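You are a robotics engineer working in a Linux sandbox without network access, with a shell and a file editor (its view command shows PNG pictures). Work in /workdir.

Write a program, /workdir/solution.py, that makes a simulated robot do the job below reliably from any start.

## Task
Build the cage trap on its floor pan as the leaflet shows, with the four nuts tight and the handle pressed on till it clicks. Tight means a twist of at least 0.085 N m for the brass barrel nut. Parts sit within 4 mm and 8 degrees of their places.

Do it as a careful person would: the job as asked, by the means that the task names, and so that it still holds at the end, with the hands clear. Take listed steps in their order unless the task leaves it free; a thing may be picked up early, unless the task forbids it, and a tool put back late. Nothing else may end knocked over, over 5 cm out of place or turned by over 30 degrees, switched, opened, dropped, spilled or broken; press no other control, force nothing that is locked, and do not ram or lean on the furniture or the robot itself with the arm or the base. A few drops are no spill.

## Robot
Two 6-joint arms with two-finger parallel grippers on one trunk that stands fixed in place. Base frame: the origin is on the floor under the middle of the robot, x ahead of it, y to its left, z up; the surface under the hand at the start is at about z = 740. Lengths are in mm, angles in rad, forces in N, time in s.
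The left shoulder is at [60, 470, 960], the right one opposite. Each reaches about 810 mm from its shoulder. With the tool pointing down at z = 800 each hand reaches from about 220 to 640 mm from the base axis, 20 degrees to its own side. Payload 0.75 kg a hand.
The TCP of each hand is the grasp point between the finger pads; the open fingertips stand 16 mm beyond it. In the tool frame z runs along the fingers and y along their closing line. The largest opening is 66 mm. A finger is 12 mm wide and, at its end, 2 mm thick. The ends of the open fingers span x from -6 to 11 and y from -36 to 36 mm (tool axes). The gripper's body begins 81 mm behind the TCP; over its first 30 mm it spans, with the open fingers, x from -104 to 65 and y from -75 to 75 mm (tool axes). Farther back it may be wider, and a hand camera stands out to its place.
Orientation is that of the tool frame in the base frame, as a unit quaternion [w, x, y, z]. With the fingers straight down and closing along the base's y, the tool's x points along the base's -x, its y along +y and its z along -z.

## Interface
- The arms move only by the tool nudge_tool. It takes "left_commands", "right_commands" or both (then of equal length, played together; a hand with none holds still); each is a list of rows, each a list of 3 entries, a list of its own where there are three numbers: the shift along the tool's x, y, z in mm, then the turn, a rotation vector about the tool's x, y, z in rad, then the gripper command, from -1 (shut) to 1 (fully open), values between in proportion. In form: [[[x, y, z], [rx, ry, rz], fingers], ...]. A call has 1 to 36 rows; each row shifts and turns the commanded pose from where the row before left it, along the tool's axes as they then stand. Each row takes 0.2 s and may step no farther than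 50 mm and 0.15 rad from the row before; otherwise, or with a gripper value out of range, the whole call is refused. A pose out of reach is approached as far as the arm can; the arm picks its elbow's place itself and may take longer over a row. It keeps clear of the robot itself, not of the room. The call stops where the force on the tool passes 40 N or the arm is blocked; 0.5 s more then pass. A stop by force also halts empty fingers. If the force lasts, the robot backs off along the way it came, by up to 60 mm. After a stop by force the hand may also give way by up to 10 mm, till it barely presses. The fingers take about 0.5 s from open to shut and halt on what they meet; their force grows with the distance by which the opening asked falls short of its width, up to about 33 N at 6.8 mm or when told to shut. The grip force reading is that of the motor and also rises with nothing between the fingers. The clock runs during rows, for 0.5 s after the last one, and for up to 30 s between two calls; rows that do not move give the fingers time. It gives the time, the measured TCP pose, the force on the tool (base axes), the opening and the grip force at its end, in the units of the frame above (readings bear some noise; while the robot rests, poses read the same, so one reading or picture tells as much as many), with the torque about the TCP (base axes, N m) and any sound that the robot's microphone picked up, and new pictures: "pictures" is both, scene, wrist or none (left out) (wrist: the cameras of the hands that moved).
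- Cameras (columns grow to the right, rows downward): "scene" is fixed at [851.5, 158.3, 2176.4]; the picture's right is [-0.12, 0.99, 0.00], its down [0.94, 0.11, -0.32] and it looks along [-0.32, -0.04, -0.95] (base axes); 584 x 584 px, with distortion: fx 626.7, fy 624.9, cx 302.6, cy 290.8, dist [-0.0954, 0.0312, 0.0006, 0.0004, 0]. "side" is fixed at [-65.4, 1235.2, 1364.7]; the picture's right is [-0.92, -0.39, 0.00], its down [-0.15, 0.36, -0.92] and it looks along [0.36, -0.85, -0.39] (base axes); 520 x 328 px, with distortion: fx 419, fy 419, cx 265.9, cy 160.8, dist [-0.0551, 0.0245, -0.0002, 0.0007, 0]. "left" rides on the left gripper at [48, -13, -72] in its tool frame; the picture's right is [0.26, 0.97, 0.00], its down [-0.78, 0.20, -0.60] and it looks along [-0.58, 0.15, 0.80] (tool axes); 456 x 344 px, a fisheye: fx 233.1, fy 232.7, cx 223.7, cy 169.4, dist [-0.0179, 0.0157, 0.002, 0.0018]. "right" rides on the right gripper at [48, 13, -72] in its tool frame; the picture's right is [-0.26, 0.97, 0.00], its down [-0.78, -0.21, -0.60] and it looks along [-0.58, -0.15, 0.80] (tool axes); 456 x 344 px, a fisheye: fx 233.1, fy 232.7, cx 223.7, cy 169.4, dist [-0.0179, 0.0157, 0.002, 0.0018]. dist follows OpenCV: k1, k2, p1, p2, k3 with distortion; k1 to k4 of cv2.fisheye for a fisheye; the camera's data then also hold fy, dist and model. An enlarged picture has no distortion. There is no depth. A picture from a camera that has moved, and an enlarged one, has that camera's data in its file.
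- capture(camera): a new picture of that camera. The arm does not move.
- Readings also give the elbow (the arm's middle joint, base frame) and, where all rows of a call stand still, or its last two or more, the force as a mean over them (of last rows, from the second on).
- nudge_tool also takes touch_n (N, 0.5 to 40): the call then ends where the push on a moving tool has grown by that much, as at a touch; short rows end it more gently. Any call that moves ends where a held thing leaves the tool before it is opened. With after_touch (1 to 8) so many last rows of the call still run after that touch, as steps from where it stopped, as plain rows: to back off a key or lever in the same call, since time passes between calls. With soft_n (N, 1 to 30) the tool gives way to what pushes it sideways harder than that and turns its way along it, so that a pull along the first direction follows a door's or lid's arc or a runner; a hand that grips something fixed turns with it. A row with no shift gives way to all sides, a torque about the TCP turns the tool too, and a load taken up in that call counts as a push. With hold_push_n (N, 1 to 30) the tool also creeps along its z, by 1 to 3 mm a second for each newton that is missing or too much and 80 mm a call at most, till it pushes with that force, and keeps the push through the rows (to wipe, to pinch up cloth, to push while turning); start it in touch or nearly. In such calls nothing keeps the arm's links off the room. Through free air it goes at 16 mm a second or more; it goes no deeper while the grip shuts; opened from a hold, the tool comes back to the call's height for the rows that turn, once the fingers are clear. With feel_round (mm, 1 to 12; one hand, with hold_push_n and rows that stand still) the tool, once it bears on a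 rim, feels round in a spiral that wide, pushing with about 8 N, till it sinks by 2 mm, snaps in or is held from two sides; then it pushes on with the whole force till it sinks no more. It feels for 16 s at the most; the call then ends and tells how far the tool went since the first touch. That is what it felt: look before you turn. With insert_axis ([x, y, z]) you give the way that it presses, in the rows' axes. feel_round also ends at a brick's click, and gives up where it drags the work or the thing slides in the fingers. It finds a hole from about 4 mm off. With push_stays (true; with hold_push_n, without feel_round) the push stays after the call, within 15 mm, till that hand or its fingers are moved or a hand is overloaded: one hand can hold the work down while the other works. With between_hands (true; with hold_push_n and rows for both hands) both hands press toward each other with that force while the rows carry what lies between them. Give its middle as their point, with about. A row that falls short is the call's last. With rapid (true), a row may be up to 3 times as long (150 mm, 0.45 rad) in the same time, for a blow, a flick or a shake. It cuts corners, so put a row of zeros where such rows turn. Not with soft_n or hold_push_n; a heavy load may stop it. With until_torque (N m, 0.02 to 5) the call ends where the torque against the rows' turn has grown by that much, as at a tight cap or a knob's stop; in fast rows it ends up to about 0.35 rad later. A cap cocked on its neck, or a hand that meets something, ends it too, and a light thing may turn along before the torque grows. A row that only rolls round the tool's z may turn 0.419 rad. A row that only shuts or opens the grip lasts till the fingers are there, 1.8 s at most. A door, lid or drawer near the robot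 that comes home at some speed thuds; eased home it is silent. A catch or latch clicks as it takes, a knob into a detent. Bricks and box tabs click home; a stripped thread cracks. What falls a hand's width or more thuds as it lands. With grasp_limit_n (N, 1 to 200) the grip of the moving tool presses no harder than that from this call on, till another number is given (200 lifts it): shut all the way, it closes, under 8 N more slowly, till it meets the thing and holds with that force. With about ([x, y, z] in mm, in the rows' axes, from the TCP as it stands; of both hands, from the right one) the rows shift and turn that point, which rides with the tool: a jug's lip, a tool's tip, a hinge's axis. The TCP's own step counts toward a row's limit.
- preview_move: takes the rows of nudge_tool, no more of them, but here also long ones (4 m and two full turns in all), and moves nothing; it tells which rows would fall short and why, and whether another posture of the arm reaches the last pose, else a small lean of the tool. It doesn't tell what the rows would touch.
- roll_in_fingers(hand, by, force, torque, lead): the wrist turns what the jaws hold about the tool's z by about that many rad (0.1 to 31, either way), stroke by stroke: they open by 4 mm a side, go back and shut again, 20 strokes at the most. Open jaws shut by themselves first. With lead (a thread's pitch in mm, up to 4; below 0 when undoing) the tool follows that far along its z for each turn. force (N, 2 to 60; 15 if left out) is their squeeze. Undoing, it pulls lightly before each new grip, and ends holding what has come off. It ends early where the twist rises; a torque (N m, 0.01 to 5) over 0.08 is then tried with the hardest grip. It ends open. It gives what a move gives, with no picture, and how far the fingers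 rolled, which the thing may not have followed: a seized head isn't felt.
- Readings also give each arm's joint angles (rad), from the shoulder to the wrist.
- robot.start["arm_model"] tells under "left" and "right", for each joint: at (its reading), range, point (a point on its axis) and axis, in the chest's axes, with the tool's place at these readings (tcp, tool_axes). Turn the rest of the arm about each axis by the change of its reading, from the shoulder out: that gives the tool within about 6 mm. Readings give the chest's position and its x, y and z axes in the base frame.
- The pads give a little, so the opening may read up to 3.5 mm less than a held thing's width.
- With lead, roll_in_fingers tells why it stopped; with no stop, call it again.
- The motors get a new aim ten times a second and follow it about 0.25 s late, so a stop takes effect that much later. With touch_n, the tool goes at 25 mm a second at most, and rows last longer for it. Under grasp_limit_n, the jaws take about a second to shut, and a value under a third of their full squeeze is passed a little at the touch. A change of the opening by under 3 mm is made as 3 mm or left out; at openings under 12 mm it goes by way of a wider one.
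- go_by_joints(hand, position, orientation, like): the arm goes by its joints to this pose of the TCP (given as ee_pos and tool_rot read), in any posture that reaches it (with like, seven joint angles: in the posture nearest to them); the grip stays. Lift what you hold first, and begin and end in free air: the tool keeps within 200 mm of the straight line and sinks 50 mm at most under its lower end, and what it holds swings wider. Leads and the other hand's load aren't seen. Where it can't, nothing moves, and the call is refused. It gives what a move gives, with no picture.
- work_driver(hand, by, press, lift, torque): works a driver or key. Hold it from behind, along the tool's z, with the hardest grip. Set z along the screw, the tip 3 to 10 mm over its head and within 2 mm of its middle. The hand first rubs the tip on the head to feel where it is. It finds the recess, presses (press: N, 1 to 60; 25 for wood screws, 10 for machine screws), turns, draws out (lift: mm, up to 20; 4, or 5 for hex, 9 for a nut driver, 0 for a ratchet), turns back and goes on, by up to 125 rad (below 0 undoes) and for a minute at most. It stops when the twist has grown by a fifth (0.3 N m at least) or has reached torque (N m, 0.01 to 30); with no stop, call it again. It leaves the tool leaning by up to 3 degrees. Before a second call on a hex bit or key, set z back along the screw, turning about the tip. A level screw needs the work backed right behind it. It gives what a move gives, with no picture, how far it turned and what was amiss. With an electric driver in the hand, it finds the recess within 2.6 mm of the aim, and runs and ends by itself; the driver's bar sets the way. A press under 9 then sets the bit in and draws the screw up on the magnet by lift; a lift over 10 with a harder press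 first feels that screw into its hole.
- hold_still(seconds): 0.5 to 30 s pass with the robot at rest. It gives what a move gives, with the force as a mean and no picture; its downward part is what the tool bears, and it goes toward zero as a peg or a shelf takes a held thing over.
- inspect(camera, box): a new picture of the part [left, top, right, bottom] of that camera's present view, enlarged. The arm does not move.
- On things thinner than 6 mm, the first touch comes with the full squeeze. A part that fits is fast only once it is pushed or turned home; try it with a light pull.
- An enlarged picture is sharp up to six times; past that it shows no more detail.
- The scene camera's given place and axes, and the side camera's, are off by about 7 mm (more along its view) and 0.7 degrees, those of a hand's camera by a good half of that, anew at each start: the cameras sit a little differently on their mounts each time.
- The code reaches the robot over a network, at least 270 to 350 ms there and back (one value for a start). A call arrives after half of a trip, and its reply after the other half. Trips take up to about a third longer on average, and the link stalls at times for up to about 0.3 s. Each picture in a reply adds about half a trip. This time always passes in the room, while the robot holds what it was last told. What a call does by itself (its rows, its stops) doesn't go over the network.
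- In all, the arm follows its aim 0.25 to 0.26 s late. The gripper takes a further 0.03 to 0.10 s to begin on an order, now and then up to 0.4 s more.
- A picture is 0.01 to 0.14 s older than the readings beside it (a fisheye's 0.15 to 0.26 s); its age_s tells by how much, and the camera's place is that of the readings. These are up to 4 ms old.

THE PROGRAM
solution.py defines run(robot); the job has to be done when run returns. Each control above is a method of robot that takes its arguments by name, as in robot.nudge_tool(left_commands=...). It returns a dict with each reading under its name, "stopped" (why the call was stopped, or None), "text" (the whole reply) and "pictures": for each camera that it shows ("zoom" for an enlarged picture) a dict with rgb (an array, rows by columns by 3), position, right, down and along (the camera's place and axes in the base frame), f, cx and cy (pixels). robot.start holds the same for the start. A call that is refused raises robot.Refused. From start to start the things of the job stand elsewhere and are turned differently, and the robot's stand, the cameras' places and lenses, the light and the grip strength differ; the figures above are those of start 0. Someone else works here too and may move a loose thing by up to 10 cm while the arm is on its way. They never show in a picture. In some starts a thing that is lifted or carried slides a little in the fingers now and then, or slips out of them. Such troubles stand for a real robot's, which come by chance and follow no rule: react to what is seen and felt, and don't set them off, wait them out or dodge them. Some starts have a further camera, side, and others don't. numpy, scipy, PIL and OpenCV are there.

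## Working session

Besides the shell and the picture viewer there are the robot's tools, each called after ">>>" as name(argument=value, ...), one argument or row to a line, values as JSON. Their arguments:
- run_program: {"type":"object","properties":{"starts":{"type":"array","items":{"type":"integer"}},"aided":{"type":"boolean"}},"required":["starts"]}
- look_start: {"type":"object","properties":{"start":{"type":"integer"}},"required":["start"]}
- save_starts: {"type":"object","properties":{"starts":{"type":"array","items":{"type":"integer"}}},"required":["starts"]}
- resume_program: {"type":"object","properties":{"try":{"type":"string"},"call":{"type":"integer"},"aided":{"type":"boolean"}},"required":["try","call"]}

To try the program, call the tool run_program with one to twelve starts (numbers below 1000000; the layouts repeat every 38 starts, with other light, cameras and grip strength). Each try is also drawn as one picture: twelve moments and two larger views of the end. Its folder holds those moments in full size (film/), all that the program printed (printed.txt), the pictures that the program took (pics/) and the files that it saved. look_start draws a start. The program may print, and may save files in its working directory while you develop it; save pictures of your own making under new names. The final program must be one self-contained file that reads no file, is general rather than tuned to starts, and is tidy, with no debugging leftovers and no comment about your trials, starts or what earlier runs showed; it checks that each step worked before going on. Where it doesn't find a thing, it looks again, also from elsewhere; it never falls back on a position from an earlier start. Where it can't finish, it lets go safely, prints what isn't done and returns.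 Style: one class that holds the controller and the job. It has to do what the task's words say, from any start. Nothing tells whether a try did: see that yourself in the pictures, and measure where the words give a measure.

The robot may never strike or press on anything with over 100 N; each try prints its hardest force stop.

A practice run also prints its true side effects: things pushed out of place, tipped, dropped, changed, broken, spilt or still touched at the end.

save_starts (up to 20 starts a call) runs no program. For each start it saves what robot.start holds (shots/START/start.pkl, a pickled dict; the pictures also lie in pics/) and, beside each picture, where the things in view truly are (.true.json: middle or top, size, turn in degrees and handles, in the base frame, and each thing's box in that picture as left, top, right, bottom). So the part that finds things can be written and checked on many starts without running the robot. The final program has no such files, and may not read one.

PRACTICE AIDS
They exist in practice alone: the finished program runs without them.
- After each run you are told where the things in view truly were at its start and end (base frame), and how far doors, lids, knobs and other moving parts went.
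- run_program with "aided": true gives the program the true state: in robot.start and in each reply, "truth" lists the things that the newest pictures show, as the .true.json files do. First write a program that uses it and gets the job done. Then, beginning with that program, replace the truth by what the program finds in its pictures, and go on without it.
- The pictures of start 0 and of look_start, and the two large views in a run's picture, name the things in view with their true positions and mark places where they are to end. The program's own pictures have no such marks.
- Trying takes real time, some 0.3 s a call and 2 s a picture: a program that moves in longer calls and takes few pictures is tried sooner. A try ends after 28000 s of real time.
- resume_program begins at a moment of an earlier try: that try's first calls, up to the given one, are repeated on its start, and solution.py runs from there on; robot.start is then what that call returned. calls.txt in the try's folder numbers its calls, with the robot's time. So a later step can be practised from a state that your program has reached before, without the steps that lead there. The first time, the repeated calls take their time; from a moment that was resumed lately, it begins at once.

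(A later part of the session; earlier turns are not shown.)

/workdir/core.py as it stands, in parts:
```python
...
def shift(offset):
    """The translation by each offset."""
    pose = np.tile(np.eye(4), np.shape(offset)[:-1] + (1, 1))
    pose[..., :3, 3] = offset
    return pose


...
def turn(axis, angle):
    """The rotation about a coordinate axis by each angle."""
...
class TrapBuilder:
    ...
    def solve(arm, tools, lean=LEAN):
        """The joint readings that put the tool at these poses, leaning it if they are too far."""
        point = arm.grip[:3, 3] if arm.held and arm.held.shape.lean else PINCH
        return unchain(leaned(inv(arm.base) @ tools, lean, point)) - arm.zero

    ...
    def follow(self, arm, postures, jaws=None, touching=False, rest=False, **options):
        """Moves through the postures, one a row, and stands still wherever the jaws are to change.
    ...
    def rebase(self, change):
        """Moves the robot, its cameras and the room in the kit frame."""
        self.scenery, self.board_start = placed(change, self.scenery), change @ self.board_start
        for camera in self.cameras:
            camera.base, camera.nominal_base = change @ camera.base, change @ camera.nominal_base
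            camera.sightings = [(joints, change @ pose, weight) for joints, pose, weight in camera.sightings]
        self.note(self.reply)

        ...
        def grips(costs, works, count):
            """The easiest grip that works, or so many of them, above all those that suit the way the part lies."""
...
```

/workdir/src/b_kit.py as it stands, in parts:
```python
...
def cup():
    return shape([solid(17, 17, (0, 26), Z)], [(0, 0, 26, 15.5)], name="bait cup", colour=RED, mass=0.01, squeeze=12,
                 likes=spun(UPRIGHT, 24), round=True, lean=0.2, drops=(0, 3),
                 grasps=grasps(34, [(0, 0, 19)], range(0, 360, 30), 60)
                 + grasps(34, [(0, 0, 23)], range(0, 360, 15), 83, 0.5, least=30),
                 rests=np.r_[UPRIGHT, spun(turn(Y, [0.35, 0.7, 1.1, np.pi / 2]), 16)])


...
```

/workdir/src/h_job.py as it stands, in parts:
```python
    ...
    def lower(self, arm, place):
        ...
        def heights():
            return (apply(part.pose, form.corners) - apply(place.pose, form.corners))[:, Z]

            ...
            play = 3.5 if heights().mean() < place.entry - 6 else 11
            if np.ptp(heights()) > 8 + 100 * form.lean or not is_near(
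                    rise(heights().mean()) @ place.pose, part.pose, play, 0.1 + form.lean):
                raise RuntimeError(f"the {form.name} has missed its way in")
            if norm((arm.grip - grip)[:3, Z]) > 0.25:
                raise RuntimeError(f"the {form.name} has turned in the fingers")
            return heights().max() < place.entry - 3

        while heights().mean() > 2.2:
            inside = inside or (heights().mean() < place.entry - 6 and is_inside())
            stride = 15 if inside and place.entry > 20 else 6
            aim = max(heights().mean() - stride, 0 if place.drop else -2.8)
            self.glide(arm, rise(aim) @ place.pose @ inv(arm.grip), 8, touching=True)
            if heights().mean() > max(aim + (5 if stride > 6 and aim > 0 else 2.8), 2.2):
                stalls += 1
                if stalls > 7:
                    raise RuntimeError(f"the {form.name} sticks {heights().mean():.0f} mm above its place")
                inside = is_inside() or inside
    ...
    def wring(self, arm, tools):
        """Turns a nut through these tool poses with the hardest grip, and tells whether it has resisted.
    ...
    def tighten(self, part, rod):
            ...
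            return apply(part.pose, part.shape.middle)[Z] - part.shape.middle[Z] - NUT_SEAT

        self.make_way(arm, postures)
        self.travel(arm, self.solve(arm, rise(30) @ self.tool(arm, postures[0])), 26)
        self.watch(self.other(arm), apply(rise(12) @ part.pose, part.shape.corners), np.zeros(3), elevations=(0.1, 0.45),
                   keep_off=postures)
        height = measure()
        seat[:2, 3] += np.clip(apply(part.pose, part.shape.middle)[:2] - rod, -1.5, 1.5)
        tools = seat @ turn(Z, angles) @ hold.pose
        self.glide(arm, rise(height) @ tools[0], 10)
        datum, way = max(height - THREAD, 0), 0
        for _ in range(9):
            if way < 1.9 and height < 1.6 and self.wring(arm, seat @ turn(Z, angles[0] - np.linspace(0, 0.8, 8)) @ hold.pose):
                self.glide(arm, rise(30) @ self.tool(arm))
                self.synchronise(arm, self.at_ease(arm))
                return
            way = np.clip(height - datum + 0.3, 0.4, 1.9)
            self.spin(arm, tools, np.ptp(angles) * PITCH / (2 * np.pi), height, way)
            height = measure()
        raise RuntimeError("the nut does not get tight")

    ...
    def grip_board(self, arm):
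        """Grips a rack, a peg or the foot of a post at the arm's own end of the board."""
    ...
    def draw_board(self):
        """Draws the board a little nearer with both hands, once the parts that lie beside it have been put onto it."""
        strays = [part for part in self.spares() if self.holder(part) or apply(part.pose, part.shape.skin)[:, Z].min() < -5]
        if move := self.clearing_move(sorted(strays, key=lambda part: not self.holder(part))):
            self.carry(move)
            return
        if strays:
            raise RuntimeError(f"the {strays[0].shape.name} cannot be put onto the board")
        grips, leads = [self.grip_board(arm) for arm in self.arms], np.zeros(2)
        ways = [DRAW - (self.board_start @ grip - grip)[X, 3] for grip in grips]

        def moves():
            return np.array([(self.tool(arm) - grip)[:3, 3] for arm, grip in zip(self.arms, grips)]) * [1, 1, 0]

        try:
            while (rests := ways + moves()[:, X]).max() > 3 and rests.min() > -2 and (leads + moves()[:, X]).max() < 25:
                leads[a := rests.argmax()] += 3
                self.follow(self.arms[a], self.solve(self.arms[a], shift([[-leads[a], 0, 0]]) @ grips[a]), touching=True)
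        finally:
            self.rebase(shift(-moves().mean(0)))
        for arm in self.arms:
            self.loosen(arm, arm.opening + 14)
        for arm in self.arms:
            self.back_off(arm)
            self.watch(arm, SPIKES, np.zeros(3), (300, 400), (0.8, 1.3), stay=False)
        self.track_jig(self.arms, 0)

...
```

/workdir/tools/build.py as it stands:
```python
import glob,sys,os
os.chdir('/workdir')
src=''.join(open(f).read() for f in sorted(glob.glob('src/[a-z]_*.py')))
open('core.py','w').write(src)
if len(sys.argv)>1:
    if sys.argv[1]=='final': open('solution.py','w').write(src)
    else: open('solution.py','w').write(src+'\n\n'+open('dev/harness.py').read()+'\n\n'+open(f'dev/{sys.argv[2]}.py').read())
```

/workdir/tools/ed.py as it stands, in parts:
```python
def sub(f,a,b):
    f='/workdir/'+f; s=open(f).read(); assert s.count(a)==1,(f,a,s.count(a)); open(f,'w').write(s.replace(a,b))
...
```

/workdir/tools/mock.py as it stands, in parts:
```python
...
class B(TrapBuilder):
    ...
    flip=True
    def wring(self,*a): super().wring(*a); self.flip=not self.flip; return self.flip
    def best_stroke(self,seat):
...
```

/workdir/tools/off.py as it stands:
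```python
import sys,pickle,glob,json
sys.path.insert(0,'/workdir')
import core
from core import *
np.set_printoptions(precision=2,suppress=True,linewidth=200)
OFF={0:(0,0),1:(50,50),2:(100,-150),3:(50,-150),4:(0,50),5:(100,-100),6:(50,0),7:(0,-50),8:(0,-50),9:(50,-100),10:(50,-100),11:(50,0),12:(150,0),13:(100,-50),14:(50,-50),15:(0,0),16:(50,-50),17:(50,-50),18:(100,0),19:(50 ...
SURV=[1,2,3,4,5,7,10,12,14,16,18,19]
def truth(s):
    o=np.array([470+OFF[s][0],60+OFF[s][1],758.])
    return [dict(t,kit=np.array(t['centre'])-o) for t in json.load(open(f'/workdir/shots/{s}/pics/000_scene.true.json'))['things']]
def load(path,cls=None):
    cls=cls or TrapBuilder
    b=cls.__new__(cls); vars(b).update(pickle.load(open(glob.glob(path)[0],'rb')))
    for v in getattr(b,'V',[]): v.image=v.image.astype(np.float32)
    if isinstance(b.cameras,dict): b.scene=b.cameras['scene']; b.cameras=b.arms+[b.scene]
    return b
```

```bash
cd /workdir; python3 - <<'E'
import sys; sys.path.insert(0,'tools')
from ed import *
sub('src/b_kit.py','round=True, lean=0.2, drops=(0, 3),','round=True, lean=0.2,')
sub('src/h_job.py','''        while heights().mean() > 2.2:
''','''        while heights().mean() > 2.2 and (stalls < 2 or heights().min() > 0.5):
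''')
sub('src/h_job.py','''        grips, leads = [self.grip_board(arm) for arm in self.arms], np.zeros(2)''','''        grips, leads = [self.grip_board(arm) for arm in self.arms], np.zeros((2, 3))''')
sub('src/h_job.py','''and (leads + moves()[:, X]).max() < 25:
                leads[a := rests.argmax()] += 3
                self.follow(self.arms[a], self.solve(self.arms[a], shift([[-leads[a], 0, 0]]) @ grips[a]), touching=True)
        finally:
            self.rebase(shift(-moves().mean(0)))''','''and abs(leads - moves()).max() < 25:
                a = rests.argmax()
                leads[a] -= 3, 0, 0.3 * moves()[a, Z]
                self.follow(self.arms[a], self.solve(self.arms[a], shift(leads[[a]]) @ grips[a]), touching=True)
        finally:
            self.rebase(shift(-moves().mean(0) * [1, 1, 0]))''')
sub('src/h_job.py','''for arm, grip in zip(self.arms, grips)]) * [1, 1, 0]''','''for arm, grip in zip(self.arms, grips)])''')
sub('src/h_job.py','''        tools = seat @ turn(Z, angles) @ hold.pose
''','''        tools, twist = (seat @ turn(Z, some) @ hold.pose for some in (angles, angles[0] - np.linspace(0, 0.8, 8)))
''')
sub('src/h_job.py','''self.wring(arm, seat @ turn(Z, angles[0] - np.linspace(0, 0.8, 8)) @ hold.pose):''','''self.wring(arm, twist) and self.wring(arm, twist):''')
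E
python3 tools/build.py; (cd tools; OMP_NUM_THREADS=1 timeout -s INT 300 python3 -u mock.py 12 2>&1 | cut -c1-600); cat src/d_vision.py src/f_find.py
```

```text
Trying again, since the nut does not get tight.
Trying again, since the nut does not get tight.
Trying again, since the nut does not get tight.
Trying again, since the nut does not get tight.
Trying again, since the nut does not get tight.
Trying again, since the nut does not get tight.
Trying again, since the nut does not get tight.
Trying again, since the nut does not get tight.
Trying again, since the nut does not get tight.
Trying again, since the nut does not get tight.
Trying again, since the nut does not get tight.
Trying again, since the nut does not get tight.
Trying again, since the nut does not get tight.
Trying again, since the nut does not get tight.
Trying again, since the nut does not get tight.
Trying again, since the nut does not get tight.
Trying again, since the nut does not get tight.
Trying again, since the nut does not get tight.
Trying again, since the nut does not get tight.
Trying again, since the nut does not get tight.
Trying again, since the nut does not get tight.
Trying again, since the nut does not get tight.
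Trying again, since the nut does not get tight.
Trying again, since the nut does not get tight.
Trying again, since the nut does not get tight.
Trying again, since the nut does not get tight.
Trying again, since the nut does not get tight.
Trying again, since the nut does not get tight.
Trying again, since the nut does not get tight.
Trying again, since the nut does not get tight.
Trying again, since the nut does not get tight.
Trying again, since the nut does not get tight.
Trying again, since the nut does not get tight.
Trying again, since the nut does not get tight.
Trying again, since the nut does not get tight.
Trying again, since the nut does not get tight.
Trying again, since the nut does not get tight.
Trying again, since the nut does not get tight.
Trying again, since the nut does not get tight.
Trying again, since the nut does not get tight.
Trying again, since the nut does not get tight.
Trying again, since the nut does not get tight.
Trying again, since the nut does not get tight.
Trying again, since the nut does not get tight.
Trying again, since the nut does not get tight.
Trying again, since the nut does not get tight.
Trying again, since the nut does not get tight.
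Trying again, since the nut does not get tight.
12 (150, 0) FAILED sim 17273 calls 9110 pics 1106 cpu 80 plan 24 route 5  |trea L3 DRAW45 |cup L |guar L |post Rdown L,  Rdown R,  Rdown L,  R |pane L25,  L |pane L |roof Rair L |nut Rdown L (l1.8/30) ERR[the nut does not get tight] (l1.8/30) ERR[the nut does not get tight] (l1.8/30) ERR[the nut does not get tight] (l1.8/30) ERR[the nut does not get tight] (l1.8/30) ERR[the nut does not get tight] (l1.8/30) ERR[the nut does not get tight] (l1.8/30) ERR[the nut does not get tight] (l1.8/30) ERR[the nut does not get tight] (l1.8/30) ERR[the nut does not get tight] (l1.8/30) ERR[the nut does not 

    # ------------------------------------------------------------ pictures

    def camera_pose(self, camera, joints=None):
        return (self.tool(camera, joints) if camera.moves else camera.base) @ camera.mount

    @staticmethod
    def raw_pixels(camera, local):
        """Where points of a camera's frame lie in its whole picture."""
        lens = camera.lens
        angle = np.arctan2(norm(local[..., :2], axis=-1, keepdims=True), local[..., 2:])
        radius = angle if lens.get("model") == "fisheye" else np.tan(np.minimum(angle, 1.0))
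        k1, k2 = lens.get("dist", (0, 0))[:2]
        radius = radius * (1 + k1 * radius ** 2 + k2 * radius ** 4)
        return unit(local[..., :2]) * radius * lens["f"] + [lens["cx"], lens["cy"]]

    def look(self, camera, points, margin=12.0):
        """An enlarged picture of these points and a margin (mm) round them, or None if they are out of view."""
        if camera.moves and time.process_time() > self.read_at + 1:  # a resting arm creeps
            self.note(self.robot.hold_still(seconds=0.5))
        local = apply(inv(self.camera_pose(camera)), points)
        size = np.array(camera.lens["rgb"].shape[1::-1])
        pixels, border = self.raw_pixels(camera, local), margin * camera.lens["f"] / norm(local, axis=1).mean()
        low, high = np.clip([pixels.min(0) - border, pixels.max(0) + border], 0, size)
        if (high - low).min() < 1.2 * border:
            return None
        side = np.clip((high - low).max(), size.max() / 6, 250 if camera.moves else size.min())
        corner = np.clip((low + high - side) / 2, 0, size - side)
        picture = self.robot.inspect(camera=camera.name, box=[int(v) for v in (*corner, *(corner + side))])
        return self.new_view(camera, picture["pictures"]["zoom"])

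    def pictures(self, cameras, points, margin=12.0):
        return [view for view in (self.look(camera, points, margin) for camera in cameras) if view]

    def new_view(self, camera, picture):
        """A picture with its camera's pose and with the arms as they stood in it."""
        arms = [each for arm in self.arms for each in self.arm_solids(arm, lens=arm is not camera)]
        return Record(camera=camera, joints=camera.joints, pose=self.camera_pose(camera), arms=arms, maps={},
                      image=picture["rgb"].astype(np.float32), focal=picture["f"],
                      centre=np.array([picture["cx"], picture["cy"]]) - 0.5, size=np.array(picture["rgb"].shape[1::-1]))

    @staticmethod
    def project(view, points, pose=np.eye(4)):
        local = apply(inv(view.pose) @ pose, points)
        return local[..., :2] / np.maximum(local[..., 2:], 1) * view.focal + view.centre

    def outline(self, view, form, pose, solids):
        """The edge points of a shape that a view should show, with their pixels and normals."""
        eye = view.pose[:3, 3]
        points, tangents = apply(pose, form.edges[:, :3]), form.edges[:, 3:6] @ pose[:3, :3].T
        points = points + form.edges[:, 6:] * unit(np.cross(tangents, eye - points))
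        pixels = self.project(view, points)
        normals = unit(self.project(view, points + 0.1 * tangents) - pixels)[:, ::-1] * [-1, 1]
        slants = np.round(np.arctan2(normals[:, 1], normals[:, 0]) * 8 / np.pi).astype(int) % 8
        keep = np.flatnonzero(((pixels > 5) & (pixels < view.size - 6)).all(1))
        keep = self.random.permutation(keep)[:3000]
        keep = keep[~hidden(solids + view.arms + placed(pose, form.solids), points[keep], eye)]
        cells = (pixels[keep] // 4) @ [8, 8000] + slants[keep]
        keep = keep[np.sort(np.unique(cells, return_index=True)[1])]
        return Record(view=view, points=points[keep], pixels=pixels[keep], normals=normals[keep], slants=slants[keep])

    @staticmethod
    def edge_map(view, blur):
        """For eight directions, how much more edge there is near each pixel than around it."""
        if not view.maps:
            image = cv2.GaussianBlur(view.image, (0, 0), 0.9)
            across, down = cv2.Sobel(image, -1, 1, 0) / 4, cv2.Sobel(image, -1, 0, 1) / 4
            xx, xy, yy = (across * across).sum(2), (across * down).sum(2), (down * down).sum(2)
            strength = np.clip((np.sqrt(xx + yy) - 5) / 25, 0, 1)
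            view.maps[0] = [np.float32(strength * ((c * c * xx + 2 * c * s * xy + s * s * yy) / (xx + yy + 1e-3)) ** 4)
                            for c, s in ((np.cos(a), np.sin(a)) for a in np.arange(8, dtype=np.float32) * np.pi / 8)]
        if blur not in view.maps:
            near = [cv2.GaussianBlur(layer, (0, 0), blur) for layer in view.maps[0]]
            window = (8 * blur + 9,) * 2
            view.maps[blur] = np.array([layer - cv2.blur(layer, window) for layer in near])
            view.maps[blur] *= np.hypot(1, blur / 1.5)
            view.maps[blur][:, [0, -1]] = view.maps[blur][:, :, [0, -1]] = 0
        return view.maps[blur]

    def rate(self, outlines, motions, blur, count=160):
        """How well the outlines lie on edges after each motion."""
        total = np.zeros(len(motions))
        for line in outlines:
            pixels = self.project(line.view, line.points[:count], motions)
            pixels = np.clip(pixels + 0.5, 0, line.view.size - 1).astype(int)
            values = self.edge_map(line.view, blur)[line.slants[:count], pixels[..., 1], pixels[..., 0]]
            total += values.sum(1) * max(1, len(line.points) / count)
        return total / max(sum(len(line.points) for line in outlines), 20)

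    @staticmethod
    def slopes(line, pivot):
        """How many pixels each edge point moves along its normal for each component of a step."""
        local = apply(inv(line.view.pose), line.points)
        ahead = -(line.normals * local[:, :2]).sum(1) / local[:, Z]
        slope = (np.c_[line.normals, ahead] * line.view.focal / local[:, 2:]) @ line.view.pose[:3, :3].T
        return np.c_[slope, np.cross(line.points - pivot, slope)]

    @staticmethod
    def crossings(line, reach):
        """The offsets (pixels) and strengths of the edges along each point's normal."""
        steps = np.arange(-reach - 2, reach + 3)
        tangents = line.normals[:, None, ::-1] * [1, -1]
        track = line.pixels[:, None] + steps[:, None] * line.normals[:, None]
        strips = np.array([cv2.remap(line.view.image, np.float32(track + side * tangents), None, cv2.INTER_LINEAR,
                                     borderMode=cv2.BORDER_REPLICATE) for side in (-2, 0, 2)])
        change = norm(strips.mean(0)[:, 2:] - strips.mean(0)[:, :-2], axis=2)
        before, peak, after = change[:, :-2], change[:, 1:-1], change[:, 2:]
        askew = norm(strips[2] - strips[0], axis=2)[:, 2:-2]
        is_peak = (peak > before) & (peak >= after)
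        offsets = steps[2:-2] + is_peak * 0.5 * (before - after) / np.minimum(before - 2 * peak + after, -1e-6)
        return offsets, is_peak * np.clip((peak - 0.7 * askew - 4) / 20, 0, 1)

    def hunt(self, outlines, pivot, prior):
        """The step within a prior that lays the outlines on edges best, by a narrowing random search."""
        root = np.linalg.cholesky(prior)
        slopes = np.concatenate([self.slopes(line, pivot) for line in outlines]) @ root
        _, widths, axes = np.linalg.svd(slopes / np.sqrt(len(slopes)), full_matrices=False)
        best, reach = np.zeros((1, 6)), np.full(6, 1.2)
        for blur in [size for size in (8, 4, 2) if size < widths[0] / 2] + [2, 1, 1]:
            count = int(np.clip(60 * np.prod(np.maximum(reach * widths / blur, 1)), 600, 12000))
            tries = np.r_[best, best[np.arange(count) % len(best)] + self.random.normal(size=(count, 6)) * reach]
            scores = np.concatenate([self.rate(outlines, motion(batch @ axes @ root.T, pivot), blur)
                                     for batch in np.array_split(tries, 1 + count // 1500)])
            best = tries[np.argsort(0.002 * (tries ** 2).sum(1) - scores)[:6 * blur]]
            reach = np.minimum(0.9 * blur / (widths + 1e-9), 0.6)
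        return best[0] @ axes @ root.T

    def align(self, views, form, pose, prior, solids, pivot=None, search=True):
        """Fits a shape's pose to the edges in the views; the prior is that of a step about the pivot."""
        pivot = apply(pose, form.middle) if pivot is None else pivot
        fit = Record(pose=pose, step=np.zeros(6), match=0.0, count=0, information=np.zeros((6, 6)), covariance=prior)
        for blur in [None] * search + [2.0, 1.1, 0.8]:
            outlines = [self.outline(view, form, fit.pose, solids) for view in views]
            outlines = [line for line in outlines if len(line.points) > 8]
            if not outlines:
                break
            if blur is None:
                fit.step = self.hunt(outlines, pivot, prior)
            else:
                self.refine(fit, outlines, pivot + fit.step[:3], prior, blur)
            fit.pose = motion(fit.step, pivot) @ pose
        return fit

    def refine(self, fit, outlines, pivot, prior, blur):
        """Improves a fit by least squares over the edges near its outlines, weighted by how near they are."""
        slopes = np.concatenate([self.slopes(line, pivot) for line in outlines])
        offsets, strengths = np.concatenate([self.crossings(line, int(3 * blur + 1)) for line in outlines], 1)
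        offsets += (slopes @ fit.step)[:, None]
        trust = min(1.0, 60 / len(slopes))  # neighbouring points share their errors
        for _ in range(8):
            weights = strengths * np.exp(-0.5 * ((offsets - (slopes @ fit.step)[:, None]) / blur) ** 2)
            weights /= weights.sum(1, keepdims=True) + 0.15
            fit.information = trust * slopes.T @ (slopes * weights.sum(1, keepdims=True)) / blur ** 2
            fit.covariance = inv(fit.information + inv(prior))
            fit.step = fit.covariance @ (trust * slopes.T @ (weights * offsets).sum(1) / blur ** 2)
        fit.match, fit.count = weights.sum() / len(slopes), len(slopes)

    # ------------------------------------------------------------ calibration

    def sensitivity(self, camera, joints):
        """How a camera's pose changes with the errors of its base, its joints' zeros and its mount."""
        pose = self.camera_pose(camera, joints)
        pivots, axes = hinges(self.frames(camera, joints)) if camera.moves else np.zeros((2, 6, 3))
        pivots, axes = np.r_[[camera.base[:3, 3]] * 3, pivots], np.r_[np.eye(3), axes]
        turns = np.c_[np.cross(axes, pose[:3, 3] - pivots), axes]
        return np.c_[np.eye(6, 3), turns.T, np.kron(np.eye(2), pose[:3, :3])]

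    def camera_doubt(self, camera, joints):
        slopes = self.sensitivity(camera, joints)
        return slopes @ camera.covariance @ slopes.T + JITTER

    def register(self, views):
        """Fits the jig in views from one standpoint, and recalibrates their camera if it is found."""
        camera, pose = views[0].camera, views[0].pose
        prior = 2 * self.camera_doubt(camera, views[0].joints)
        fit = self.align(views, self.jig.shape, np.eye(4), prior, self.kit_solids(self.jig), pose[:3, 3])
        for view in views:
            view.maps.clear()
        if fit.match < MATCH or fit.count < 150:
            return False
        weight = np.linalg.solve(np.eye(6) + fit.information @ JITTER, fit.information)
        measured = np.linalg.solve(fit.information + inv(spread(50, 0.3)), inv(fit.covariance) @ fit.step)
        camera.sightings.append((views[0].joints, inv(motion(measured, pose[:3, 3])) @ pose, weight))
        self.recalibrate(camera)
        for view in views:
            view.pose = self.camera_pose(camera, view.joints)
        return True

    def recalibrate(self, camera):
        """Finds the errors that explain all of a camera's sightings best, discounting stray ones."""
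        for round_ in range(6):
            information, pull = np.diag(camera.doubt ** -2), -camera.error / camera.doubt ** 2
            for joints, pose, weight in camera.sightings:
                miss, slopes = between(self.camera_pose(camera, joints), pose), self.sensitivity(camera, joints)
                if round_ > 1:
                    weight = weight / (1 + miss @ weight @ miss / 30)
                information += slopes.T @ weight @ slopes
                pull += slopes.T @ weight @ miss
            camera.covariance = inv(information)
            camera.error = camera.error + camera.covariance @ pull
            camera.base = motion(camera.error[:6], camera.nominal_base[:3, 3]) @ camera.nominal_base
            camera.zero, camera.mount = camera.error[6:12], camera.nominal_mount @ motion(camera.error[12:])


    # ------------------------------------------------------------ finding parts

    def observe(self, part, cameras, prior, upset, pivot=None):
        """Updates a part's pose from new pictures of these cameras, or else of all; False if they don't show it.

        The prior tells how far off it usually is, the upset how much farther it may have been pushed or have sunk.
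        It may also have turned about its own axis.
        """
        form, solids = part.shape, self.kit_solids(part)
        views = self.pictures(cameras, apply(part.pose, form.corners), 18)
        best = self.align(views, form, part.pose, prior, solids, pivot)

        def better(fit):
            return fit if fit.match * min(fit.count / max(best.count, 1), 1) ** 0.5 > best.match + 0.025 else best

        for depth in (0, 0.15, 0.3):
            best = better(self.align(views, form, shift(-depth * upset[Z, :3]) @ part.pose, prior + upset, solids, pivot))
        for pose in best.pose @ form.twins:
            best = better(self.align(views, form, pose, prior + spread(0, [0, 0, 0.25], pose), solids, pose[:3, 3]))
        if best.count < 100 or best.match < MATCH + 0.15 * self.lacks_colour(views, form, best.pose, solids):
            return len(cameras) < len(self.cameras) and self.observe(part, self.cameras, prior, upset, pivot)
        part.pose = best.pose @ turn(Z, form.round * between(best.pose, part.pose)[3:] @ best.pose[:3, Z])
        return True

    def colours(self, view, points):
        """A view's colours at these points; black outside it."""
        pixels = np.float32(self.project(view, points)).reshape(-1, points.shape[-2], 2)
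        return cv2.remap(view.image, pixels, None, cv2.INTER_LINEAR).reshape(points.shape)

    def has_colour(self, view, points, colour):
        red, green, blue = np.moveaxis(self.colours(view, points) * view.camera.balance, -1, 0)
        low, high = np.transpose(colour)
        measures = np.stack([(red + 3) / (green + 3), (green + 3) / (blue + 3), green], -1)
        return ((measures > low) & (measures < high)).all(-1)

    def lacks_colour(self, views, form, pose, solids):
        """Whether the views show hardly any of a part's colour where they should. Bare metal may have any."""
        points = apply(pose, form.paint)
        seen = [self.colours(view, points).any(1) & ~hidden(solids + view.arms, points, view.pose[:3, 3]) for view in views]
        coloured = [self.has_colour(view, points, form.colour) for view in views]
        return form.colour is not GREY and np.sum(coloured, where=seen) < 0.22 * np.sum(seen)

    def relief(self):
        """The points of a level grid, each on top of whatever is known to be there."""
        points = grid(*[np.arange(*span, CELL) for span in FIELD], [0]).reshape(np.ptp(FIELD[X]) // CELL, -1, 3)
        points[..., Z] = ground(points)
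        tops = skin(grown(self.kit_solids()[1:], -0.4), CELL)
        np.maximum.at(points[..., Z], cells(tops), tops[:, Z])
        return points

    def spots(self, views, form, relief):
        """The places where the views agree on a part's colour, above all those where no known body explains it."""
        points = relief + [0, 0, min(np.ptp(form.corners, axis=0).min() / 2, 13)]
        for view in views:
            board = self.colours(view, points)[relief[..., Z] == 0]
            if board.any(1).sum() > 3000:
                view.camera.balance = BOARD_COLOUR / np.median(board[board.any(1)], axis=0)
        masks = np.array([self.has_colour(view, points, form.colour) for view in views])
        some, kin = masks.any(0), (form.colour, GREY if form.colour is BLACK else None)
        known = grown(self.kit_solids(), 1)
        alike = grown(self.kit_solids(*[part for part in self.parts if part.shape.colour not in kin])[1:], 1.5)
        votes, voters = 0, 0.5
        for view, mask in zip(views, masks):
            eye = view.pose[:3, 3]
            seen = self.colours(view, points).any(2)[some] & ~hidden(known + view.arms, points[some], eye)
            votes += (mask[some] & seen) * (1 - 0.5 * hidden(alike, 2 * points[some] - eye, eye))
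            voters += seen
        cover, spots = np.zeros(some.shape), []
        cover[some] = votes / voters
        cover = cv2.GaussianBlur(cover, (0, 0), 2)
        while cover.max() > 0.25 and len(spots) < 8:
            spots.append(points[np.unravel_index(cover.argmax(), cover.shape)])
            cover[norm((points - spots[-1])[..., :2], axis=2) < 12 + 0.5 * np.ptp(form.paint, axis=0).max()] = 0
        return spots

    def coloured_share(self, views, form, poses):
        """How much of a part has its colour in the views, for each pose."""
        shares = [self.has_colour(view, apply(poses, form.paint[::2]), form.colour).mean(-1) for view in views]
        return np.sort(shares, axis=0)[-2:].mean(0)

    @staticmethod
    def landings(relief, points, pivot, offsets):
        """The motions that shift a body by each offset and let it sink onto the relief: level, and tipped if it may tip."""
        points = points[np.argsort(points[:, Z])[:len(points) // 2:1 + len(points) // 100]]
        under, slopes = points + offsets[:, None], grid(*[np.array([0, 1, -1, 2, -2, 3, -3]) / 10] * 2)
        floors = np.maximum(relief[..., Z][cells(under)] - points[:, Z], ground(under) - points[0, Z])
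        lifts = (np.float32(floors[:, None]) - np.float32(slopes @ (points - pivot)[:, :2].T)).max(2)
        heights = lifts + 3 * norm(slopes, axis=1)
        k, tip = np.nonzero((heights == heights.min(1, keepdims=True)) | ~slopes.any(1))
        return motion(np.c_[offsets[k, :2], lifts[k, tip], slopes[tip, Y], -slopes[tip, X], 0 * k], pivot)

    def recognise(self, views, form, spot, relief):
        """The best fit of a part that rests somehow near a spot."""
        reach, solids, guesses = 9 + 0.35 * np.ptp(form.paint, axis=0).max(), self.kit_solids(), []
        offsets = grid(*[np.linspace(-reach, reach, 27)] * 2, [0])
        for rest in form.rests:
            pose = shift(spot - apply(rest, form.paint.mean(0))) @ rest
            motions = self.landings(relief, apply(pose, form.skin), spot, offsets)
            motions = motions[np.argsort(-self.coloured_share(views, form, motions @ pose))[:120]]
            scores = self.rate([self.outline(view, form, pose, []) for view in views], motions, 2, 80)
            guesses.append((scores.max(), motions[scores.argmax()] @ pose))
        fits = [self.align(views, form, pose, self.resting_prior(pose, 1.2), solids)
                for _, pose in sorted(guesses, key=lambda guess: -guess[0])[:2 + len(guesses) // 25]]
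        for fit in fits:
            fit.match *= min(1, self.coloured_share(views, form, fit.pose) / 0.5, fit.count / 40)
        return max(fits, key=lambda fit: fit.match * fit.count ** 0.3 * (1.06 if is_upright(fit.pose) else 1))

    @staticmethod
    def resting_prior(pose, depth):
        """How far off a resting part may be: one that does not stand upright also by a depth, and in its tilt."""
        return spread([2, 2, 0.15], [0.003, 0.003, 0.06]) if is_upright(pose) else spread([2, 2, depth], 0.09)

    def survey(self):
        """Looks over the board for the parts whose places are not known, and closely where one may be."""
        tiles, views = [grid((-250, 190), (y - 170, y + 170), (0, 30)) for y in (-320, 0, 320)], []
        for camera in self.cameras:
            own = [view for view in (self.look(camera, tile) for tile in tiles) if view]
            views += own if own and self.register(own) else []
        for form in {part.shape.name: part.shape for part in self.parts if part.pose is None}.values():
            for spot in self.spots(views, form, relief := self.relief()):
                missing = [part for part in self.parts if part.shape is form and part.pose is None]
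                close = self.pictures(self.cameras, spot[None], 12 + np.ptp(form.corners, axis=0).max()) if missing else []
                if close and (fit := self.recognise(close, form, spot, relief)).match > MATCH:
                    missing[0].pose = fit.pose

    def seek(self, form):
        """Searches from ever new standpoints for the parts whose places are not known, longest for those of one shape."""
        while missing := [part.shape.name for part in self.parts if part.pose is None]:
            if self.searches >= 3 and form.name not in missing:
                return
            if self.searches >= 8:
                raise RuntimeError(f"a {form.name} is nowhere to be seen")
            for arm in self.arms:
                if self.searches:
                    self.watch(arm, grid((-200, 120), arm.side * np.array([0, 400]), [20]), self.random.normal(size=3),
                               (380, 520), (0.7, 1.4), stay=False)
                else:
                    self.park(arm)
            self.searches += 1
            self.survey()
        self.searches = 0

    def spares(self, form=None):
        """The parts, or those of one shape, that have been found and are in no seat yet."""
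        return [part for part in self.parts if part.shape is (form or part.shape) and part.pose is not None
                and not any(seat.part is part for seat in self.seats)]

    def watch(self, arm, points, axis, ranges=(220, 400), elevations=(0.15, 0.8), keep_off=(), stay=True):
        """Brings an idle arm's camera to where it sees these points well, if possible along an axis."""
        other, target = self.other(arm), points.mean(0)
        screens = self.kit_solids(other.held) + self.arm_solids(other)
        solids = self.obstacles(arm) + [each for joints in keep_off for each in self.arm_solids(other, joints)]
        postures = np.r_[[arm.joints], self.vantages(arm, target, ranges, elevations, 3000)[:50]]
        cameras = self.camera_pose(arm, postures)
        sights = target - cameras[:, :3, 3]
        worth = np.array([1 - hidden(screens, points, eye).mean() for eye in cameras[:, :3, 3]])
        worth *= (0.7 + abs(unit(sights) @ unit(axis))) * np.minimum(380 / norm(sights, axis=1), 1)
        worth[0] *= 1.5 * stay * (unit(sights[0]) @ (cameras[0] @ turn(X, 0.38))[:3, Z] > 0.95)
        for joints in postures[np.argsort(0.1 * abs(postures - arm.joints).max(1) - worth)]:
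            if self.clearance(arm, joints, solids, WIDE, limit=26)[0] < 25:
                continue
            if (joints == arm.joints).all():
                return
            if stops := self.route(arm, joints, attempts=10):
                self.traverse(arm, stops)
                return
        self.park(arm)
```

```bash
cd /workdir; sed -i 's/self.flip=not self.flip; return self.flip/return True/' tools/mock.py; (cd tools; OMP_NUM_THREADS=1 timeout -s INT 300 python3 -u mock.py 12 2>&1 | cut -c1-400 | uniq); python3 tools/build.py dev job
```

```text
12 (150, 0) OK sim 1090 calls 496 pics 154 cpu 42 plan 24 route 4  |trea L3 DRAW45 |cup L |guar L |post Rdown L,  Rdown R,  Rdown L,  R |pane L25,  L |pane L |roof Rair L |nut Rdown L (l1.8/30),  R (r1.0/45),  Rdown L (l5.2/0),  R (r2.0/30) |hand Rdown L3.0 |leve R |shut Lair R
```

>>> run_program(
  starts=[20,21,22,23],
  aided=true,
)

```text
start 20: the program ran to its end; ended at 1126 s after 445 calls; force stops 0; side effects: none; picture: runs/024_start20/film.png
truly, at the start (base frame, mm): yellow treadle middle [375.0, 132.0, 778.0], turned -90.0 degrees; orange bait cup middle [330.0, 329.0, 771.0], turned 74.0 degrees; grooved corner post middle [438.0, -193.0, 810.0], turned -90.0 degrees; grooved corner post middle [438.0, -255.0, 810.0], turned -90.0 degrees; grooved corner post middle [438.0, -317.0, 810.0], turned -90.0 degrees; grooved corner post middle [438.0, -379.0, 810.0], turned -90.0 degrees; long green side panel middle [605.0, 310.0, 808.0], turned -90.0 degrees; long green side panel middle [540.0, 310.0, 808.0], turned -90.0 degrees; green end panel middle [415.0, 395.0, 808.0], turned 0.0 degrees; low grey bait guard middle [415.0, 325.0, 789.0], turned 0.0 degrees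; red drop shutter middle [415.0, 252.0, 825.0], turned 0.0 degrees; trap roof middle [565.0, -290.0, 786.0], turned -90.0 degrees; blue trigger lever middle [349.0, -1.0, 766.0], turned 57.0 degrees; brass barrel nut middle [301.0, -404.0, 746.0], turned 86.0 degrees; brass barrel nut middle [396.0, -258.0, 766.0], turned -35.0 degrees; brass barrel nut middle [348.0, -262.0, 766.0], turned -102.0 degrees
truly, at the end (base frame, mm): yellow treadle middle [520.0, 2.0, 773.0], turned -90.0 degrees; orange bait cup middle [519.0, 92.0, 774.0], turned 14.0 degrees; grooved corner post middle [569.0, 117.0, 813.0], turned 180.0 degrees; grooved corner post middle [438.0, -254.0, 810.0], turned -89.0 degrees; grooved corner post middle [569.0, -97.0, 813.0], turned 90.0 degrees; grooved corner post middle [439.0, -378.0, 810.0], turned -90.0 degrees; long green side panel middle [605.0, 310.0, 808.0], turned -90.0 degrees; long green side panel middle [540.0, 310.0, 808.0], turned -90.0 degrees; green end panel middle [415.0, 395.0, 808.0], turned 0.0 degrees; low grey bait guard middle [519.0, 62.0, 792.0], turned 180.0 degrees; red drop shutter middle [415.0, 252.0, 825.0], turned 0.0 degrees; trap roof middle [565.0, -291.0, 786.0], turned -89.0 degrees; blue trigger lever middle [349.0, -1.0, 766.0], turned 57.0 degrees; brass barrel nut middle [301.0, -404.0, 746.0], turned 86.0 degrees; brass barrel nut middle [396.0, -258.0, 766.0], turned -35.0 degrees; brass barrel nut middle [348.0, -262.0, 766.0], turned -102.0 degrees
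Trying again, since the right arm was stopped: stopped in row 4 (right hand): the held thing left the tool; the commanded pose is now the measured one.
Trying again, since the right arm was stopped: stopped in row 4 (right hand): the held thing left the tool; the commanded pose is now the measured one.
Trying again, since the corner post has shifted.
Trying again, since the right hand shut to 0.0 mm instead of 20 mm.
Trying again, since the corner post has shifted.
Trying again, since there is no way to bring the corner post to its place.
Trying again, since there is no way to bring the corner post to its place.
Trying again, since there is no way to bring the corner post to its place.
Trying again, since there is no way to bring the corner post to its place.
Trying again, since there is no way to bring the corner post to its place.
Trying again, since there is no way to bring the corner post to its place.
Trying again, since there is no way to bring the corner post to its place.
Trying again, since there is no way to bring the corner post to its place.
Trying again, since there is no way to bring the corner post to its place.
Stopped, since the corner post does not get to its place. Not done: corner post, corner post, long panel, long panel, end panel, roof, nut, nut, nut, nut, handle, lever, shutter.

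start 21: the program ran to its end; ended at 1933 s after 894 calls; force stops 0; side effects: none; picture: runs/024_start21/film.png
truly, at the start (base frame, mm): yellow treadle middle [375.0, 132.0, 778.0], turned -90.0 degrees; orange bait cup middle [395.0, -124.0, 771.0], turned 133.0 degrees; grooved corner post middle [438.0, -193.0, 810.0], turned -90.0 degrees; grooved corner post middle [438.0, -255.0, 810.0], turned -90.0 degrees; grooved corner post middle [438.0, -317.0, 810.0], turned -90.0 degrees; grooved corner post middle [438.0, -379.0, 810.0], turned -90.0 degrees; long green side panel middle [605.0, 310.0, 808.0], turned -90.0 degrees; long green side panel middle [540.0, 310.0, 808.0], turned -90.0 degrees; green end panel middle [415.0, 395.0, 808.0], turned 0.0 degrees; low grey bait guard middle [415.0, 325.0, 789.0], turned 0.0 degrees; red drop shutter middle [415.0, 252.0, 825.0], turned 0.0 degrees; trap roof middle [565.0, -290.0, 786.0], turned -90.0 degrees; blue trigger lever middle [616.0, -100.0, 766.0], turned 106.0 degrees; brass barrel nut middle [464.0, -161.0, 766.0], turned 131.0 degrees; brass barrel nut middle [400.0, -406.0, 766.0], turned -1.0 degrees; brass barrel nut middle [352.0, -298.0, 766.0], turned -126.0 degrees
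truly, at the end (base frame, mm): yellow treadle middle [520.0, 2.0, 773.0], turned -90.0 degrees; orange bait cup middle [520.0, 93.0, 774.0], turned -136.0 degrees; grooved corner post middle [472.0, -97.0, 813.0], turned 1.0 degrees; grooved corner post middle [569.0, 118.0, 813.0], turned 178.0 degrees; grooved corner post middle [471.0, 117.0, 813.0], turned -88.0 degrees; grooved corner post middle [570.0, -97.0, 813.0], turned 91.0 degrees; long green side panel middle [469.0, 10.0, 815.0], turned -90.0 degrees; long green side panel middle [572.0, 10.0, 815.0], turned -90.0 degrees; green end panel middle [520.0, 121.0, 815.0], turned -179.0 degrees; low grey bait guard middle [520.0, 62.0, 792.0], turned -180.0 degrees; red drop shutter middle [521.0, -100.0, 832.0], turned -180.0 degrees; trap roof middle [520.0, 9.0, 882.0], turned -90.0 degrees; blue trigger lever middle [521.0, -65.0, 877.0], turned -90.0 degrees; brass barrel nut middle [572.0, 120.0, 877.0], turned -173.0 degrees; brass barrel nut middle [574.0, -100.0, 877.0], turned 85.0 degrees; brass barrel nut middle [468.0, 120.0, 877.0], turned -102.0 degrees
Trying again, since the lever has shifted.
Trying again, since the right arm was stopped: stopped in row 30 (right hand): the held thing left the tool; the commanded pose is now the measured one.

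start 22: the program ran to its end; ended at 1613 s after 823 calls; force stops 0; side effects: none; picture: runs/024_start22/film.png
truly, at the start (base frame, mm): yellow treadle middle [325.0, 182.0, 778.0], turned -90.0 degrees; orange bait cup middle [299.0, -154.0, 771.0], turned 109.0 degrees; grooved corner post middle [388.0, -143.0, 810.0], turned -90.0 degrees; grooved corner post middle [388.0, -205.0, 810.0], turned -90.0 degrees; grooved corner post middle [388.0, -267.0, 810.0], turned -90.0 degrees; grooved corner post middle [388.0, -329.0, 810.0], turned -90.0 degrees; long green side panel middle [555.0, 360.0, 808.0], turned -90.0 degrees; long green side panel middle [490.0, 360.0, 808.0], turned -90.0 degrees; green end panel middle [365.0, 445.0, 808.0], turned 0.0 degrees; low grey bait guard middle [365.0, 375.0, 789.0], turned 0.0 degrees; red drop shutter middle [365.0, 302.0, 825.0], turned 0.0 degrees; trap roof middle [515.0, -240.0, 786.0], turned -90.0 degrees; blue trigger lever middle [275.0, -30.0, 766.0], turned 116.0 degrees; brass barrel nut middle [277.0, -222.0, 766.0], turned 39.0 degrees; brass barrel nut middle [335.0, -218.0, 766.0], turned 44.0 degrees; brass barrel nut middle [429.0, -364.0, 766.0], turned 33.0 degrees
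truly, at the end (base frame, mm): yellow treadle middle [470.0, 52.0, 773.0], turned -90.0 degrees; orange bait cup middle [471.0, 141.0, 774.0], turned -110.0 degrees; grooved corner post middle [520.0, 166.0, 813.0], turned 179.0 degrees; grooved corner post middle [421.0, -47.0, 813.0], turned -2.0 degrees; grooved corner post middle [421.0, 167.0, 813.0], turned -91.0 degrees; grooved corner post middle [519.0, -48.0, 813.0], turned 89.0 degrees; long green side panel middle [418.0, 60.0, 815.0], turned -90.0 degrees; long green side panel middle [523.0, 59.0, 815.0], turned -90.0 degrees; green end panel middle [470.0, 170.0, 815.0], turned 0.0 degrees; low grey bait guard middle [470.0, 111.0, 792.0], turned 180.0 degrees; red drop shutter middle [470.0, -50.0, 832.0], turned 0.0 degrees; trap roof middle [470.0, 60.0, 882.0], turned -91.0 degrees; blue trigger lever middle [470.0, -14.0, 877.0], turned -90.0 degrees; brass barrel nut middle [521.0, -51.0, 877.0], turned -100.0 degrees; brass barrel nut middle [417.0, -50.0, 877.0], turned -99.0 degrees; brass barrel nut middle [418.0, 170.0, 877.0], turned -31.0 degrees
Trying again, since the shutter has shifted.

start 23: the program ran to its end; ended at 1217 s after 501 calls; force stops 0; side effects: none; picture: runs/024_start23/film.png
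truly, at the start (base frame, mm): yellow treadle middle [375.0, 183.0, 778.0], turned -90.0 degrees; orange bait cup middle [280.0, 62.0, 756.0], turned -90.0 degrees; grooved corner post middle [438.0, -143.0, 810.0], turned -90.0 degrees; grooved corner post middle [438.0, -205.0, 810.0], turned -90.0 degrees; grooved corner post middle [438.0, -267.0, 810.0], turned -90.0 degrees; grooved corner post middle [438.0, -329.0, 810.0], turned -90.0 degrees; long green side panel middle [605.0, 360.0, 808.0], turned -90.0 degrees; long green side panel middle [540.0, 360.0, 808.0], turned -90.0 degrees; green end panel middle [415.0, 445.0, 808.0], turned 0.0 degrees; low grey bait guard middle [415.0, 375.0, 789.0], turned 0.0 degrees; red drop shutter middle [415.0, 302.0, 825.0], turned 0.0 degrees; trap roof middle [565.0, -240.0, 786.0], turned -90.0 degrees; blue trigger lever middle [303.0, -236.0, 758.0], turned -146.0 degrees; brass barrel nut middle [382.0, 33.0, 766.0], turned -160.0 degrees; brass barrel nut middle [387.0, -254.0, 766.0], turned 34.0 degrees; brass barrel nut middle [474.0, -317.0, 766.0], turned -44.0 degrees
truly, at the end (base frame, mm): yellow treadle middle [520.0, 53.0, 773.0], turned -90.0 degrees; orange bait cup middle [519.0, 142.0, 774.0], turned 121.0 degrees; grooved corner post middle [438.0, -144.0, 810.0], turned -90.0 degrees; grooved corner post middle [438.0, -205.0, 810.0], turned -90.0 degrees; grooved corner post middle [570.0, -46.0, 813.0], turned 90.0 degrees; grooved corner post middle [568.0, 167.0, 813.0], turned 180.0 degrees; long green side panel middle [605.0, 360.0, 808.0], turned -90.0 degrees; long green side panel middle [540.0, 360.0, 808.0], turned -90.0 degrees; green end panel middle [415.0, 445.0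, 808.0], turned 0.0 degrees; low grey bait guard middle [520.0, 113.0, 792.0], turned 180.0 degrees; red drop shutter middle [415.0, 302.0, 825.0], turned 0.0 degrees; trap roof middle [565.0, -240.0, 786.0], turned -90.0 degrees; blue trigger lever middle [302.0, -236.0, 758.0], turned -146.0 degrees; brass barrel nut middle [382.0, 33.0, 766.0], turned -160.0 degrees; brass barrel nut middle [387.0, -254.0, 766.0], turned 34.0 degrees; brass barrel nut middle [474.0, -317.0, 766.0], turned -44.0 degrees
Trying again, since the right arm was stopped: stopped in row 4 (right hand): the held thing left the tool; the commanded pose is now the measured one.
Trying again, since the corner post has shifted.
Trying again, since the corner post has shifted.
Trying again, since the corner post has shifted.
Trying again, since the corner post is not where it was.
Trying again, since the corner post is not where it was.
Trying again, since the corner post is not where it was.
Trying again, since the corner post has shifted.
Trying again, since the corner post is not where it was.
Trying again, since the corner post has shifted.
Trying again, since the corner post has shifted.
Trying again, since the corner post has shifted.
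Trying again, since the corner post has shifted.
Trying again, since the corner post has shifted.
Trying again, since the corner post has shifted.
Trying again, since the corner post is not where it was.
Trying again, since the corner post has shifted.
   ~~~~~~~~~~~~^^^^^^
  File "solution.py", line 2033, in advance
    if time.time() - T0 > 5400 or sum(s.failures for s in self.seats) > 16: raise ValueError('dev limit')
                                                                            ^^^^^^^^^^^^^^^^^^^^^^^^^^^^^
ValueError: dev limit
```

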